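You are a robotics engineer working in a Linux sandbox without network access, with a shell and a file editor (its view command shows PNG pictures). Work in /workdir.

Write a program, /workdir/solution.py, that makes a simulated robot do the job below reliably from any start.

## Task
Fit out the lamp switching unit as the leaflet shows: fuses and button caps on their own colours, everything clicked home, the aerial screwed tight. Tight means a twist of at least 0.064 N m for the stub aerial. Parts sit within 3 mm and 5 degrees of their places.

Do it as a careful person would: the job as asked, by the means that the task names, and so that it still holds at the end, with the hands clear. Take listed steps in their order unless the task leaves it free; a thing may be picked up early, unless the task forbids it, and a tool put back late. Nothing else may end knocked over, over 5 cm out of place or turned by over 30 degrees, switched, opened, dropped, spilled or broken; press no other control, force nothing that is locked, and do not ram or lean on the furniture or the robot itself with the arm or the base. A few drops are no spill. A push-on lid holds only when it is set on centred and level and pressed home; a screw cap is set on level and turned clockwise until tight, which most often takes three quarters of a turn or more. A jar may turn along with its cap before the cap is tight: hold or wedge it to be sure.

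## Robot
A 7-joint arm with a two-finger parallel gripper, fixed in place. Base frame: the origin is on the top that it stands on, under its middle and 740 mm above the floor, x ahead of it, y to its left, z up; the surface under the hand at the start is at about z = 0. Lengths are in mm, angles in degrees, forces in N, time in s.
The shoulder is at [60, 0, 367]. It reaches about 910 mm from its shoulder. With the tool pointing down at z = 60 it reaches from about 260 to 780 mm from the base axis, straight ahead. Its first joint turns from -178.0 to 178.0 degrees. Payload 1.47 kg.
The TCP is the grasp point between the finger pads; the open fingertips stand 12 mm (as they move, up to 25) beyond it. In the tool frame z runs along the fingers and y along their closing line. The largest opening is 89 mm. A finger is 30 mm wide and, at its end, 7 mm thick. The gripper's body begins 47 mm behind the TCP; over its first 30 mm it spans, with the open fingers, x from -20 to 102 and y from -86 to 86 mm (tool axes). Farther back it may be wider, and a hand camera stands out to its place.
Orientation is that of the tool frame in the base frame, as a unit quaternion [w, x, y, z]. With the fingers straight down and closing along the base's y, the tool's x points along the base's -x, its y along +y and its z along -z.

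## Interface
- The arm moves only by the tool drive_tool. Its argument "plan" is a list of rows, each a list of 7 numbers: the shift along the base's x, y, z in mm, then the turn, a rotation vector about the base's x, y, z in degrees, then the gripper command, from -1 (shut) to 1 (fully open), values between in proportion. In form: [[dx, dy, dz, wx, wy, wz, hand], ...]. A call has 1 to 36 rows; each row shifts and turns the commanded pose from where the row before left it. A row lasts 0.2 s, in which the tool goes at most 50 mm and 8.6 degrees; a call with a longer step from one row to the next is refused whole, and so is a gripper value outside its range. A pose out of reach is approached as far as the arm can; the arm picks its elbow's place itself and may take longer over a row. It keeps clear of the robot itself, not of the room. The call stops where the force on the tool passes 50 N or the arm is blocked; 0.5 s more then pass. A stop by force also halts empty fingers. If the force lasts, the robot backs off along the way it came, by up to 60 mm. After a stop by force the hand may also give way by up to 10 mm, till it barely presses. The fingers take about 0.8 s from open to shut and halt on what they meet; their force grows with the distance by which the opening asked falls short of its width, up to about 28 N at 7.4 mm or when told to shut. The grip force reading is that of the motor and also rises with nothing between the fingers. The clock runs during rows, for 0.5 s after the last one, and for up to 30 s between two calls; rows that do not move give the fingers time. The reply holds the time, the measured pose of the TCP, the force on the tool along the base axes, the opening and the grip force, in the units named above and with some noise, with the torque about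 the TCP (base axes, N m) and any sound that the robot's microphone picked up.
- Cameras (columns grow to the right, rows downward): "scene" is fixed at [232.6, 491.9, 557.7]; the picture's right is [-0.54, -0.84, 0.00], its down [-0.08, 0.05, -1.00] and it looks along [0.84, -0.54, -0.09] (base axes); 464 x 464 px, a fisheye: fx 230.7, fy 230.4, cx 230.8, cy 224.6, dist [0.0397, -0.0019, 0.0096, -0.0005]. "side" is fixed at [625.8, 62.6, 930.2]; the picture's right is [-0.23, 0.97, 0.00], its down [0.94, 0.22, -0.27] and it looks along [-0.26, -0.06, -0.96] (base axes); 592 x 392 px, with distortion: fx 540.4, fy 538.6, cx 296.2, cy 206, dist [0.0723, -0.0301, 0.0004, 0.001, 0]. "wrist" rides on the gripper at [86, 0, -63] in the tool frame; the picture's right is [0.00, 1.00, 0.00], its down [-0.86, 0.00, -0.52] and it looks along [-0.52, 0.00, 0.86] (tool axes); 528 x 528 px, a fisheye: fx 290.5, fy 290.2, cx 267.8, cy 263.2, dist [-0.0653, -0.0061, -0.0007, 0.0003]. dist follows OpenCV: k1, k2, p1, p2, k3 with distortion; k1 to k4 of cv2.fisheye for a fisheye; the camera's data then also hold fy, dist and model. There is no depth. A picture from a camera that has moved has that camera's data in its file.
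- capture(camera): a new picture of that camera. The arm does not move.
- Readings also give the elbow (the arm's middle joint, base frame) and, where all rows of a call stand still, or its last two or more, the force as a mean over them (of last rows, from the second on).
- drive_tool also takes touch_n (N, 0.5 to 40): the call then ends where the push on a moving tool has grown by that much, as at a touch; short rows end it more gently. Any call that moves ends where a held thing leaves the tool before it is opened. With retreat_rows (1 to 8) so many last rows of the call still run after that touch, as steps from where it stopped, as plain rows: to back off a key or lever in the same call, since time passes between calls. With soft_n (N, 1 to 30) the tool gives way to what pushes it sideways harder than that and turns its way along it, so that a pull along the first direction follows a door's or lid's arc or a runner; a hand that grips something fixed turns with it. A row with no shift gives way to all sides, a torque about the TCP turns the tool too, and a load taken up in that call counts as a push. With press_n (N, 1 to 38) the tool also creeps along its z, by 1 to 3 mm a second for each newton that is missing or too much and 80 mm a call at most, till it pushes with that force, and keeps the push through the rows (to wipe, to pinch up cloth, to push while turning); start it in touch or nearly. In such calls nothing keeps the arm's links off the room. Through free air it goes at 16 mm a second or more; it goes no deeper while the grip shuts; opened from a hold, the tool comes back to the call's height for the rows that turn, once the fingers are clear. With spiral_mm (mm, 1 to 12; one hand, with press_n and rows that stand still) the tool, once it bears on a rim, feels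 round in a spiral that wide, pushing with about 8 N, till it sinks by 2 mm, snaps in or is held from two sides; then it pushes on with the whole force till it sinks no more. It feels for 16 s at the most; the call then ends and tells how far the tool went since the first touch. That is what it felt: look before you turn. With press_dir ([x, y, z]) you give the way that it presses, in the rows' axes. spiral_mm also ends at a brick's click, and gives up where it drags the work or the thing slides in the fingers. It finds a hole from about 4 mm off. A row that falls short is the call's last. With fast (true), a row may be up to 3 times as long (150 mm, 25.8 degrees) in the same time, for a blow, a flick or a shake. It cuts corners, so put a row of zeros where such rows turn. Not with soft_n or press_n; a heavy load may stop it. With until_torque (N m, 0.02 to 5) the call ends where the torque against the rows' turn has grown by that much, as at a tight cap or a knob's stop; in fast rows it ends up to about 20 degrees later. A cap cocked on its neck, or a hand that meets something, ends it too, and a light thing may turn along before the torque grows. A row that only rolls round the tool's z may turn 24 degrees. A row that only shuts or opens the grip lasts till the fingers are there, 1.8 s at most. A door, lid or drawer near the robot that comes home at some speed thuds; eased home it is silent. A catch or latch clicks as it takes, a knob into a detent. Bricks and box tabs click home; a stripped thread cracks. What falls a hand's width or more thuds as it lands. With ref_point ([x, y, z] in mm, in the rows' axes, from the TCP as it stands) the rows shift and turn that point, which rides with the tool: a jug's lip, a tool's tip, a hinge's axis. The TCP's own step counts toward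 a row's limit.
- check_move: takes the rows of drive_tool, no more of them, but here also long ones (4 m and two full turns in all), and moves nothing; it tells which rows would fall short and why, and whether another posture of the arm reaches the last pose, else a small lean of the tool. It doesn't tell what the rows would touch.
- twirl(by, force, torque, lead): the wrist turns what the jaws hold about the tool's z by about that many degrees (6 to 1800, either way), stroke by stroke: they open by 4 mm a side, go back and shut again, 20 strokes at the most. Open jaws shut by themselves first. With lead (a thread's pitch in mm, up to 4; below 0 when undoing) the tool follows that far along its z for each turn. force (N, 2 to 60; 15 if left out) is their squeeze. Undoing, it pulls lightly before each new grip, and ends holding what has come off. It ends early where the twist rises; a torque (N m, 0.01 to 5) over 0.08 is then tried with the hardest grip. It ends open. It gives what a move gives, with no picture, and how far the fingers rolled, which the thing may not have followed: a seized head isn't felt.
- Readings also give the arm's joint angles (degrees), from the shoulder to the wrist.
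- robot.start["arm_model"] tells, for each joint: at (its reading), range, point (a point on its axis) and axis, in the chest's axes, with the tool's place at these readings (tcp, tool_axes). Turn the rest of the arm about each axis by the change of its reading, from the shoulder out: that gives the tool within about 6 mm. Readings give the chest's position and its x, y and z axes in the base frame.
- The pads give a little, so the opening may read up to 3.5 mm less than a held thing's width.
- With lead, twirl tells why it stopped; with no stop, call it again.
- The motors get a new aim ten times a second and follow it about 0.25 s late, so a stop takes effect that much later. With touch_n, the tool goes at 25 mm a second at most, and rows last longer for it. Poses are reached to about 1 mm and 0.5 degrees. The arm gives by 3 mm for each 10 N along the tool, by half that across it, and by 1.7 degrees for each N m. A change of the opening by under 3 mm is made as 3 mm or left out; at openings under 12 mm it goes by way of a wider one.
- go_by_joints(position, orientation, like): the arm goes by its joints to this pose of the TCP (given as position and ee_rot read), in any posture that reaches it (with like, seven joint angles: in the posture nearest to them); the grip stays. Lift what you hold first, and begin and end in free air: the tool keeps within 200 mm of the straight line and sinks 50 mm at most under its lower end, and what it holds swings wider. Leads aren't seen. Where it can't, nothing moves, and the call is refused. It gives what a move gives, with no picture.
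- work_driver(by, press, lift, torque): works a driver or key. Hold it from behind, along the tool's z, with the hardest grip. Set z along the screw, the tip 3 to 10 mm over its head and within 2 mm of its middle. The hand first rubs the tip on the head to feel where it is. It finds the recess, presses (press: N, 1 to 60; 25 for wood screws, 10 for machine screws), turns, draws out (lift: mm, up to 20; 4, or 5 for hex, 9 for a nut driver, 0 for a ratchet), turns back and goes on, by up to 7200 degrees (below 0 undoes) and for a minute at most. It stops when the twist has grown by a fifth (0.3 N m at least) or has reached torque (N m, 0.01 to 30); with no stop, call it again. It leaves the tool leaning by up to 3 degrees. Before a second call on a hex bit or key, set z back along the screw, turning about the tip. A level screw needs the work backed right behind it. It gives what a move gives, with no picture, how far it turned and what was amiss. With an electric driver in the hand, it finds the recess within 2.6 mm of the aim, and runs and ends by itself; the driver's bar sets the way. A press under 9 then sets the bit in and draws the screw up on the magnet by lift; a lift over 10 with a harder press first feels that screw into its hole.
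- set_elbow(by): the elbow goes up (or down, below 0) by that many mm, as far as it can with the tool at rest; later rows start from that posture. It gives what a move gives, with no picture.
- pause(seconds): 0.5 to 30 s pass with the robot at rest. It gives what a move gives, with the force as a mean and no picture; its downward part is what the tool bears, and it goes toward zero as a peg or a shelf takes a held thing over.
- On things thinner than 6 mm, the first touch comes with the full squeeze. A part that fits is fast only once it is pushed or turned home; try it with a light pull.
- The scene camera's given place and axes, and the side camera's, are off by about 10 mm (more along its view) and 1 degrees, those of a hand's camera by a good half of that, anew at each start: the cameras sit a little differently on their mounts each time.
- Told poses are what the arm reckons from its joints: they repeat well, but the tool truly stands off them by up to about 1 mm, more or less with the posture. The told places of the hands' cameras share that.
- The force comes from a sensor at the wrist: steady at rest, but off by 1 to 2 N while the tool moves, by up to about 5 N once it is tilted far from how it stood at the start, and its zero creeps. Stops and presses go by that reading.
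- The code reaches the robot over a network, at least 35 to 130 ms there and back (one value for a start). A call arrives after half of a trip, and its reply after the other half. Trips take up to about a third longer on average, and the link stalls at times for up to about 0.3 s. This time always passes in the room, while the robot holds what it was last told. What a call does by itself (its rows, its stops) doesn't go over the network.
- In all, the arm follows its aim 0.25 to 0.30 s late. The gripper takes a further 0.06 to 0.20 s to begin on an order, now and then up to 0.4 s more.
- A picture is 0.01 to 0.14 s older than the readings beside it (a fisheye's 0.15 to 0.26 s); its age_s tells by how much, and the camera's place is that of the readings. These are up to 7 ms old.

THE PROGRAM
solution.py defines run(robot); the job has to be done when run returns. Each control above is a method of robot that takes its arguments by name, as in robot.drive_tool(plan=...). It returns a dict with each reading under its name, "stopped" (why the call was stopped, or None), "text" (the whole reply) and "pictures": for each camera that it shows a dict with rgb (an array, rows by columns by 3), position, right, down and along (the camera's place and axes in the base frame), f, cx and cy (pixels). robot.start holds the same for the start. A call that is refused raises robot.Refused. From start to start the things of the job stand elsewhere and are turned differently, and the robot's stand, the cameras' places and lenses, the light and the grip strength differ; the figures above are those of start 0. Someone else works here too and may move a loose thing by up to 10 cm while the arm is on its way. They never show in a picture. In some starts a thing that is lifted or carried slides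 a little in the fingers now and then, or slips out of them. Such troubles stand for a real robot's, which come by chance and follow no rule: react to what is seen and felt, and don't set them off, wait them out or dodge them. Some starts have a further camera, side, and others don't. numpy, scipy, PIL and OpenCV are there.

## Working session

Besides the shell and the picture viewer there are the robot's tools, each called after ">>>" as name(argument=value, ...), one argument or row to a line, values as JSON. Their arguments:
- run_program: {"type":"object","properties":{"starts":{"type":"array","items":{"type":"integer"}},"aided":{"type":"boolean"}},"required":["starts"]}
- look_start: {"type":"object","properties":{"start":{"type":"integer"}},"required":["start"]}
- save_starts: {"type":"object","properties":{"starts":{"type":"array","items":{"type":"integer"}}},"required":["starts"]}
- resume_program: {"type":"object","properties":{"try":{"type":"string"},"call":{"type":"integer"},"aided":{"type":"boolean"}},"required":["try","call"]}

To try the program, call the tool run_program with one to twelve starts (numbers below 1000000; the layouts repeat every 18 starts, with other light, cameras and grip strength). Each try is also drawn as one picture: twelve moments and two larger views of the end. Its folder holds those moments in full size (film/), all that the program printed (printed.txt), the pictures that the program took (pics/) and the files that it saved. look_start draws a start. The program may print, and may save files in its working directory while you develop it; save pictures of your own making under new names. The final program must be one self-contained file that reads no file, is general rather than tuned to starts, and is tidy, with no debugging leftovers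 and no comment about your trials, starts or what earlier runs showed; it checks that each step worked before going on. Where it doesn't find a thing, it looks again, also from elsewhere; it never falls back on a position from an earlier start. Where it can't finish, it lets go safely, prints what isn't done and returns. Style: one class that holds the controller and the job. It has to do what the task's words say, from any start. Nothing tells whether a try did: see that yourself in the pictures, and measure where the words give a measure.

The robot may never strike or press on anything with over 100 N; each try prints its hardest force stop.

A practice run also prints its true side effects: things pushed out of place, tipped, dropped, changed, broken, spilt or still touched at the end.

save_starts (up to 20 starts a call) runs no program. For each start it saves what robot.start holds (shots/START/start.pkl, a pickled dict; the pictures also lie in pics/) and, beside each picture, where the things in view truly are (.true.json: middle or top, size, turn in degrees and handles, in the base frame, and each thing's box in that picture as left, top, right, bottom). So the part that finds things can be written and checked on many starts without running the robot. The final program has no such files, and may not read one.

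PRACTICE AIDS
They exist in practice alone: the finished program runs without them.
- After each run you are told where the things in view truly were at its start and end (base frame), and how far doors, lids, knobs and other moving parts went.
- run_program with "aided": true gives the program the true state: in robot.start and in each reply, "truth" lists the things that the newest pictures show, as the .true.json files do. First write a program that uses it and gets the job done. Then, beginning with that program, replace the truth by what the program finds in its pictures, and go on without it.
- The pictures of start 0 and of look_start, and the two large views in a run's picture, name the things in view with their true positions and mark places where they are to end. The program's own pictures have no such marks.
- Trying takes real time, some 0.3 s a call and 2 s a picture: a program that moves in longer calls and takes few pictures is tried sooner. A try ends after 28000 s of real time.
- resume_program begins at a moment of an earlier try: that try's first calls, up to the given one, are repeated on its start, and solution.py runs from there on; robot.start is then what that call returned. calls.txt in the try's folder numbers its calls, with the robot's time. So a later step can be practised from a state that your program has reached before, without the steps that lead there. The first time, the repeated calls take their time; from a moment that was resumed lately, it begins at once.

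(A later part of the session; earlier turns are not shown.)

View /workdir/tmp/v.png

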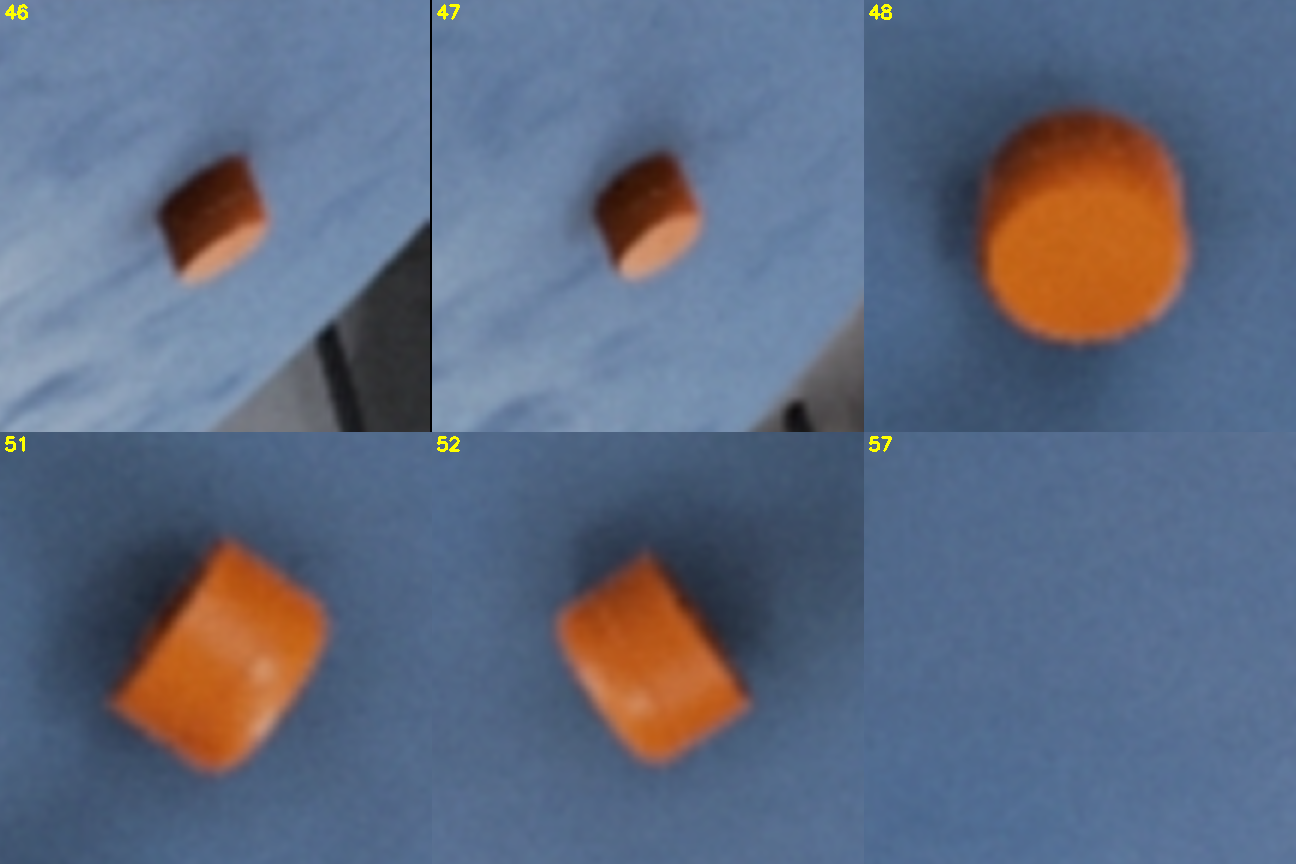

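```bash
cd /workdir; ls; wc -l src/*.py
```

```text
__pycache__
build.sh
data.py
ed.py
final.py
fitlib.py
geo.py
kin.py
lg.sh
lib.py
m1.py
m2.py
m3.py
m4.py
pics
runs
shots
show.py
solution.py
src
src_038
src_046
src_047
src_v1
start0
t1.py
t10.py
t11.py
t12.py
t13.py
t14.py
t15.py
t16.py
t17.py
t18.py
t19.py
t2.py
t20.py
t21.py
t22.py
t23.py
t24.py
t25.py
t26.py
t27.py
t28.py
t29.py
t3.py
t30.py
t31.py
t32.py
t33.py
t34.py
t35.py
t36.py
t37.py
t38.py
t39.py
t4.py
t40.py
t41.py
t42.py
t43.py
t44.py
t45.py
t46.py
t47.py
t48.py
t49.py
t5.py
t50.py
t51.py
t52.py
t53.py
t54.py
t55.py
t56.py
t57.py
t58.py
t59.py
t6.py
t60.py
t7.py
t8.py
t9.py
tmp
tools.py
x1.py
xlib.py
xlib2.py
   195 src/a_geom.py
   150 src/b_models.py
   186 src/c_edges.py
   359 src/d_find.py
   163 src/dev_arm.py
    39 src/dev_gather.py
    39 src/dev_hops.py
    30 src/dev_hops2.py
    22 src/dev_spiral.py
   145 src/dev_tail.py
   210 src/e_grips.py
  1055 src/f_job.py
  2593 total
```

```bash
cd /workdir; cat src/a_geom.py src/b_models.py
```

```text
"""Fit out the lamp switching unit: fuses, button caps, relays, radio board, aerial.

All lengths are in mm, angles in degrees and poses are 4 x 4 matrices. Things are modelled as
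sets of convex solids, which serve both to find them in the wrist camera's pictures and to keep
the arm clear of them.
"""
import itertools
from contextlib import suppress
from functools import lru_cache
from operator import attrgetter, itemgetter
from types import SimpleNamespace as Record

import cv2
import numpy as np
from scipy.spatial.transform import Rotation

X, Y, Z = np.eye(3)

# Per material: its usual colour; the ends of the stretch of chroma (red less green, blue less
# the two) that it covers from washed out to full; the scatter across it; its range of log light.
LOOKS = dict(
    table=((80, 107, 141), (-0.066, 0.12), (-0.088, 0.158), 0.014, (-1.4, 0.5)),
    green=((35, 90, 55), (-0.07, 0), (-0.38, -0.025), 0.025, (-1.8, 0.4)),
    black=((24, 24, 28), (0, 0), (-0.025, 0.085), 0.028, (-4, -0.75)),
    socket=((24, 24, 28), (0, 0), (-0.025, 0.085), 0.35, (-4, -0.7)),
    finger=((28, 29, 33), (0, 0), (-0.025, 0.085), 0.028, (-4, -0.75)),
    blue=((35, 75, 185), (-0.075, 0.23), (-0.15, 0.52), 0.028, (-1.8, 0.6)),
    white=((205, 205, 210), (0, 0), (-0.022, 0.055), 0.018, (-0.15, 1.5)),
    orange=((200, 95, 40), (0.12, -0.115), (0.39, -0.39), 0.028, (-1.6, 0.6)),
    purple=((115, 55, 165), (0.045, 0.095), (0.2, 0.34), 0.025, (-1.8, 0.7)),
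    red=((180, 35, 42), (0.11, -0.045), (0.68, -0.31), 0.025, (-1.8, 0.7)),
    yellow=((205, 180, 45), (0.02, -0.12), (0.078, -0.46), 0.02, (-1.2, 0.9)),
    brass=((160, 125, 45), (0.03, -0.1), (0.135, -0.43), 0.028, (-1.8, 0.7)),
    grey=((150, 150, 156), (0, 0), (-0.025, 0.055), 0.018, (-0.9, 1.5)),
    metal=((140, 140, 146), (0, 0), (-0.02, 0.05), 0.025, (-0.5, 1.5)),
    rack=((85, 85, 92), (0, 0), (-0.025, 0.06), 0.018, (-2.5, 0.6)))
MATERIALS = list(LOOKS) + ['other']
PALETTE = np.array([look[0] for look in LOOKS.values()] + [(0, 0, 0)], float)
TABLE, FINGER, OTHER = map(MATERIALS.index, ('table', 'finger', 'other'))


# ---------------------------------------------------------------- poses

def spin(axis, degrees=1.0):
    return Rotation.from_rotvec(np.multiply(axis, degrees), degrees=True).as_matrix()


def turn_between(start, end):
    """Rotation vector, in the outer axes, that takes one pose's orientation to another's."""
    return Rotation.from_matrix(end[:3, :3] @ start[:3, :3].T).as_rotvec(degrees=True)


def pose(axes=np.eye(3), place=(0, 0, 0)):
    result = np.eye(4)
    result[:3, :3], result[:3, 3] = axes, place
    return result


def shifted(frame, shift):
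    return pose(frame[:3, :3], frame[:3, 3] + shift)


def inverse(frame):
    return pose(frame[:3, :3].T, -frame[:3, :3].T @ frame[:3, 3])


def carry(frame, points):
    return np.asarray(points, float) @ np.swapaxes(frame[..., :3, :3], -1, -2) + (
        frame[:3, 3] if frame.ndim == 2 else frame[..., None, :3, 3])


def twist(six):
    return pose(spin(six[3:]), six[:3])


def length(vectors):
    return np.linalg.norm(vectors, axis=-1)


def unit_length(vectors):
    return vectors / (length(vectors)[..., None] + 1e-12)


def bearing(vector):
    return np.degrees(np.arctan2(vector[1], vector[0]))


def toward(heading):
    return spin(Z, heading) @ X


def facing(heading, tilt):
    """Tool axes with the camera's side toward heading, raised by tilt from pointing down."""
    return spin(Z, heading) @ spin(Y, -tilt) @ np.diag([1.0, -1.0, -1.0])


# ---------------------------------------------------------------- convex solids

def prism(material, outline, low, high, at=(0, 0), taper=1.0):
    outline = np.asarray(outline, float)
    rings = [np.c_[outline * scale + at, np.full(len(outline), z)]
             for scale, z in ((1.0, low), (taper, high))]
    return material, np.vstack(rings)


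def block(material, width, depth, low, high, at=(0, 0)):
    outline = np.array([[1, -1], [1, 1], [-1, 1], [-1, -1]]) * [width / 2, depth / 2]
    return prism(material, outline, low, high, at)


def span(material, xs, ys, zs):
    return block(material, np.ptp(xs), np.ptp(ys), min(zs), max(zs), (np.mean(xs), np.mean(ys)))


def drum(material, diameter, low, high, at=(0, 0), taper=1.0, sides=24):
    angles = np.arange(sides) * 2 * np.pi / sides
    return prism(material, np.c_[np.cos(angles), np.sin(angles)] * diameter / 2, low, high, at,
                 taper)


def moved(solid, frame):
    return solid[0], carry(frame, solid[1])


def shape(solids, step=2.0):
    """Face planes, edges and evenly spread surface samples of a set of convex solids."""
    normals, centres, firsts, edges, samples = [], [], [], [], []
    for index, (_, corners) in enumerate(solids):
        n, first = len(corners) // 2, len(normals)
        firsts.append(first)
        faces = [corners[:n][::-1], corners[n:]]
        for i in range(n):
            j = (i + 1) % n
            faces.append(corners[[i, j, n + j, n + i]])
            edges += [(corners[i], corners[j], first, first + 2 + i, index),
                      (corners[n + i], corners[n + j], first + 1, first + 2 + i, index),
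                      (corners[j], corners[n + j], first + 2 + i, first + 2 + j, index)]
        for face in faces:
            middle = face.mean(0)
            here, there = face - middle, np.roll(face, -1, 0) - middle
            areas = length(np.cross(here, there)) / 2
            normals.append(unit_length(np.cross(here, there).sum(0)))
            centres.append(middle)
            count = max(1, round(areas.sum() / step ** 2))
            order = np.arange(count) + 0.5
            sector = order / count * len(face)
            k, part = sector.astype(int), (sector % 1)[:, None]
            reach = np.sqrt((order * 0.618034 + 0.19) % 1)[:, None] * (count > 1)
            points = middle + reach * (here[k] * (1 - part) + there[k] * part)
            samples += [(p, normals[-1], areas.sum() / count, index) for p in points]
    form = Record(solids=solids, materials=np.array([MATERIALS.index(s[0]) for s in solids]),
                  normals=np.array(normals), centres=np.array(centres), firsts=firsts,
                  levels=np.sum(np.multiply(normals, centres), 1),
                  faces=[slice(a, b) for a, b in zip(firsts, firsts[1:] + [None])],
                  corners=np.vstack([s[1] for s in solids]),
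                  edges=[np.array(column) for column in zip(*edges)])
    samples = [np.array(column) for column in zip(*samples)]
    bare = distance(form, samples[0] + 0.02 * samples[1]) > 0
    form.points, form.outward, form.areas, form.owner = (column[bare] for column in samples)
    return form


def distance(form, points):
    """Distance of points from a shape; below zero inside, and a little short off its edges."""
    heights = points @ form.normals.T - form.levels
    return np.maximum.reduceat(heights, form.firsts, axis=-1).min(-1)


def outline_points(solids, step):
    """Points along all edges of the solids, and a coarser scatter over their faces."""
    form = shape(solids, 1.5 * step)
    along = [np.linspace(a, b, int(length(b - a) / step) + 2) for a, b in zip(*form.edges[:2])]
    return np.unique(np.round(np.vstack(along + [form.points]), 1), axis=0)


def cast(scene, origin, rays):
    """Range and material of the first solid that each ray meets among the scene's things."""
    ranges = np.full(len(rays), np.inf)
    materials = np.full(len(rays), TABLE)
    for thing in scene:
        form, eye = thing.form, carry(inverse(thing.frame), origin)
        local = rays @ thing.frame[:3, :3]
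        gaps = form.levels - form.normals @ eye
        for (material, corners), faces in zip(form.solids, form.faces):
            sights = unit_length(corners - eye)
            ahead = unit_length(sights.sum(0))
            cone = (sights @ ahead).min()
            near = np.flatnonzero(local @ ahead >= (cone if cone > 0 else -1))
            slopes = form.normals[faces] @ local[near].T
            crossings = gaps[faces, None] / np.where(slopes == 0, 1e-12, slopes)
            enter = np.where(slopes < 0, crossings, 0).max(0)
            leave = np.where(slopes >= 0, crossings, ranges[near]).min(0)
            hit = (enter > 0) & (enter < np.minimum(leave, ranges[near]))
            ranges[near[hit]], materials[near[hit]] = enter[hit], MATERIALS.index(material)
    return ranges, materials


# ---------------------------------------------------------------- what things look like

FUSE_COLOURS = ('purple', 'red', 'yellow')
CAP_COLOURS = ('blue', 'white', 'orange')
COLUMNS = (-82.0, -24.0, 34.0)
FUSE_ROW, CAP_ROW, RELAY_ROW = -9.0, -45.0, 32.0
RADIO_AT, JACK_AT = (88.0, -25.0), (88.0, 45.0)
BOARD = 8.0

# Per kind of part: the height of its underside when home and as it first meets its socket; how
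# much of it the fingers leave free, and what may be added to that; their height over the bench
# and their lean where it is picked up lying; how far short of home it may be let go, and at what
# cost; the push that it is given while held.
FITS = dict(
    fuse=Record(home=7.6, mouth=17.5, free=15.0, spare=(0, 1), lift=0.1, lean=31,
                shorts=((0, 0), (2.8, 6), (4.2, 10)), push=18),
    cap=Record(home=14.5, mouth=20.4, free=4.0, spare=(0, 1.5, 4), lift=2.0, lean=33,
               shorts=((0, 0), (1.5, 3)), push=15),
    relay=Record(home=8.1, mouth=16.0, free=22.5, spare=(0, 1.5, 4), lift=2.5, lean=37,
                 shorts=((0, 0), (3.5, 3)), push=20),
    radio=Record(home=8.3, mouth=14.0, free=3.5, spare=(0, 1.5), lift=2.0, lean=33,
                 shorts=((0, 0), (1.6, 3)), push=22),
    aerial=Record(home=14.4, mouth=21.5, free=15.5, spare=(0, 1.5, 4), lift=2.5, lean=37,
                  shorts=((3.1, 0),), push=7))
ROUND, TOPPLING, BLADED = ('cap', 'aerial'), ('fuse', 'aerial'), ('fuse', 'relay')
SIGHTS = np.array([spin(Z, 137.5 * count) @ [np.sqrt(1 - z * z), 0, z]
                   for count, z in enumerate(np.linspace(-0.995, 0.995, 200))])


@lru_cache(maxsize=None)
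def part_shape(kind, colour):
    """A part upright as it is fitted, the origin in the middle of its underside.

    For each of the evenly spread SIGHTS it tells which samples the part doesn't hide itself.
    """
    if kind == 'fuse':
        solids = [block(colour, 19, 5.1, 6.8, 19.5)]
        solids += [block('metal', 5.1, 0.8, 0, 6.8, (side * 4.7, 0)) for side in (-1, 1)]
    elif kind == 'cap':
        solids = [drum(colour, 20, 0, 13, taper=0.89, sides=32)]
    elif kind == 'relay':
        solids = [block('black', 28, 21, 0, 8.5), block('blue', 28, 21, 8.5, 35)]
    elif kind == 'radio':
        solids = [block('black', 19.5, 31.5, 0, 7), block('red', 24, 40, 7, 8.6),
                  block('metal', 15.4, 16, 8.6, 12, (0, 6.5)),
                  block('black', 7.3, 7.3, 8.6, 9.6, (0, -10.4))]
    elif kind == 'rack':
        solids = [block('rack', 150, 26, 0, 3)]
        solids += [block('rack', 24.7, 10.7, 3, 13, (x, 0)) for x in (-46, 0, 46)]
    else:
        solids = [drum('brass', 14, 0, 9), drum('black', 12.8, 9, 25, taper=0.96),
                  drum('black', 12.3, 25, 52, taper=0.65), drum('black', 8, 52, 54, taper=0.7)]
    form = shape(solids, dict(relay=3, radio=2.5, rack=4).get(kind, 1.8))
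    starts, ranges = form.points + 0.1 * form.outward, np.geomspace(0.7, 25, 9)[:, None, None]
    form.unhidden = np.array([distance(form, starts + ranges * sight).min(0) > 0
                              for sight in SIGHTS])
    return form


@lru_cache(maxsize=None)
def unit_shape(pads=('other',) * 3, discs=('other',) * 3, fitted=()):
    """The unit, its x axis toward the radio's end, with any printed colours and fitted parts."""
    solids = [block('green', 234, 150, 0, BOARD)]
    for side in (-1, 1):
        solids += [block('grey', 243, 2.5, 0, 13.2, (0, side * 78.25)),
                   block('grey', 2.5, 159, 0, 13.2, (side * 120.25, 0)),
                   block('other', 238, 2, 0, BOARD, (0, side * 76)),
                   block('other', 2, 154, 0, BOARD, (side * 118, 0)),
                   block('other', 18, 27, 0, 3, (side * 131, 0))]
    for x, pad, disc in zip(COLUMNS, pads, discs):
        solids += [block(pad, 36, 16.1, BOARD, BOARD + 0.4, (x, FUSE_ROW)),
                   drum(disc, 29.8, BOARD, BOARD + 0.4, (x, CAP_ROW), sides=32),
                   block('socket', 24.7, 10.4, BOARD, 17.5, (x, FUSE_ROW)),
                   block('socket', 33.3, 26.1, BOARD, 15.2, (x, RELAY_ROW)),
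                   block('socket', 13.2, 13.2, BOARD, 14.3, (x, CAP_ROW)),
                   drum('other', 7, 14.3, 20, (x, CAP_ROW), sides=8),
                   block('other', 22, 10, BOARD, 20, (x, 65.5)),
                   block('other', 50, 9, BOARD, BOARD + 0.1, (x, -67.5))]
    solids += [block('socket', 24.8, 36.5, BOARD, 13.3, RADIO_AT),
               drum('other', 10, BOARD, 11, JACK_AT, sides=6),
               drum('brass', 6.2, 11, 19.5, JACK_AT, sides=12)]
    for kind, colour, place in fitted:
        solids += [moved(solid, pose(place=place)) for solid in part_shape(kind, colour).solids]
    return shape(solids, 6.0)


def seats_of(pads, discs):
    """The unit's seats in the leaflet's order; rise is how far a part in one stands above home."""
    rows = (('fuse', pads, FUSE_ROW), ('cap', discs, CAP_ROW), ('relay', ['blue'] * 3, RELAY_ROW))
    seats = [(kind, colour, (x, y)) for kind, colours, y in rows
             for colour, x in zip(colours, COLUMNS)]
    seats += [('radio', 'red', RADIO_AT), ('aerial', 'brass', JACK_AT)]
    return [Record(kind=kind, colour=colour, form=part_shape(kind, colour), rise=None, fast=False,
                   place=at + (FITS[kind].home,), doubted=[], tried=[], spots=[], presses=0)
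            for kind, colour, at in seats]


def fingertip(gap):
    """How far the fingertips stand beyond the TCP at an opening."""
    return np.sqrt(55 ** 2 - (gap / 2 - 9) ** 2) - 30.04


def finger_solids(gap):
    solids = []
    for side in (-1, 1):
        for material, half, corner, ys, (front, back) in (
                ('finger', 15, 2, (0, 2), (1.2, 32)), ('finger', 16, 2.3, (2, 7), (0.2, 32)),
                ('finger', 8, 0.1, (7, 13.8), (11, 40)), ('other', 15, 0.1, (0, 22), (32, 60)),
                ('other', 11, 0.1, (0, 43), (48, 85))):
            tip, root = fingertip(gap) - front, fingertip(gap) - back
            profile = [(half, root), (half, tip - corner), (half - corner, tip),
                       (corner - half, tip), (-half, tip - corner), (-half, root)]
            solids.append(moved(prism(material, profile, *sorted(side * (gap / 2 + np.array(ys)))),
                                pose(spin(X, 90))))
    return solids


BODY_SOLIDS = [span('other', (-32, 33), (-56, 56), (-150, -45)),
               span('other', (-61, -32), (-28, 28), (-125, -81)),
               span('other', (33, 80), (-18, 18), (-150, -85)),
               moved(block('other', 24, 32, -33, 0),
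                     pose(spin(Y, -31.2), (86, 0, -70)))]
HANDFUL = shape([span('other', (-30, 30), (-25, 25), (-15, 50))], 40)
STAND = shape([span('other', (-135, 136), (-130, 220), (63, 100)),
               drum('other', 250, 0, 63, sides=20),
               drum('other', 220, 100, 150, sides=12),
               drum('other', 150, 100, 430, (60, 0), sides=12),
               drum('other', 120, 100, 900, (-100, 160), sides=8)], 100)
LEAFLET, LEAFLET_FACE = (
    shape([moved(prism(material, profile, -half, half), pose(np.array([Y, Z, X]).T))], 30)
    for material, profile, half in (('other', [(-100, 0), (102, 0), (54, 273)], 215),
                                    ('white', [(-94, 2), (-93, 2), (56, 266)], 210)))
LEAFLET_FOOT, LEAFLET_SLOPE = np.array([0, -94, 2.0]), unit_length(np.array([0, 150, 264.0]))
DRAWINGS = ((-153, 192), (-51, 192), (51, 192), (153, 192), (-160, 62), (-65, 35), (52, 70),
            (153, 65))


@lru_cache(maxsize=None)
def hand_points(gap):
    """Surface points of the fingers and of the rest of the hand, in the tool's frame."""
    solids = finger_solids(gap)
    return (outline_points([s for s in solids if s[0] == 'finger'], 4),
            outline_points([s for s in solids if s[0] == 'other'] + BODY_SOLIDS, 14))


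@lru_cache(maxsize=None)
def hand_shape(gap):
    return shape(finger_solids(gap) + BODY_SOLIDS[:1], 40)
```

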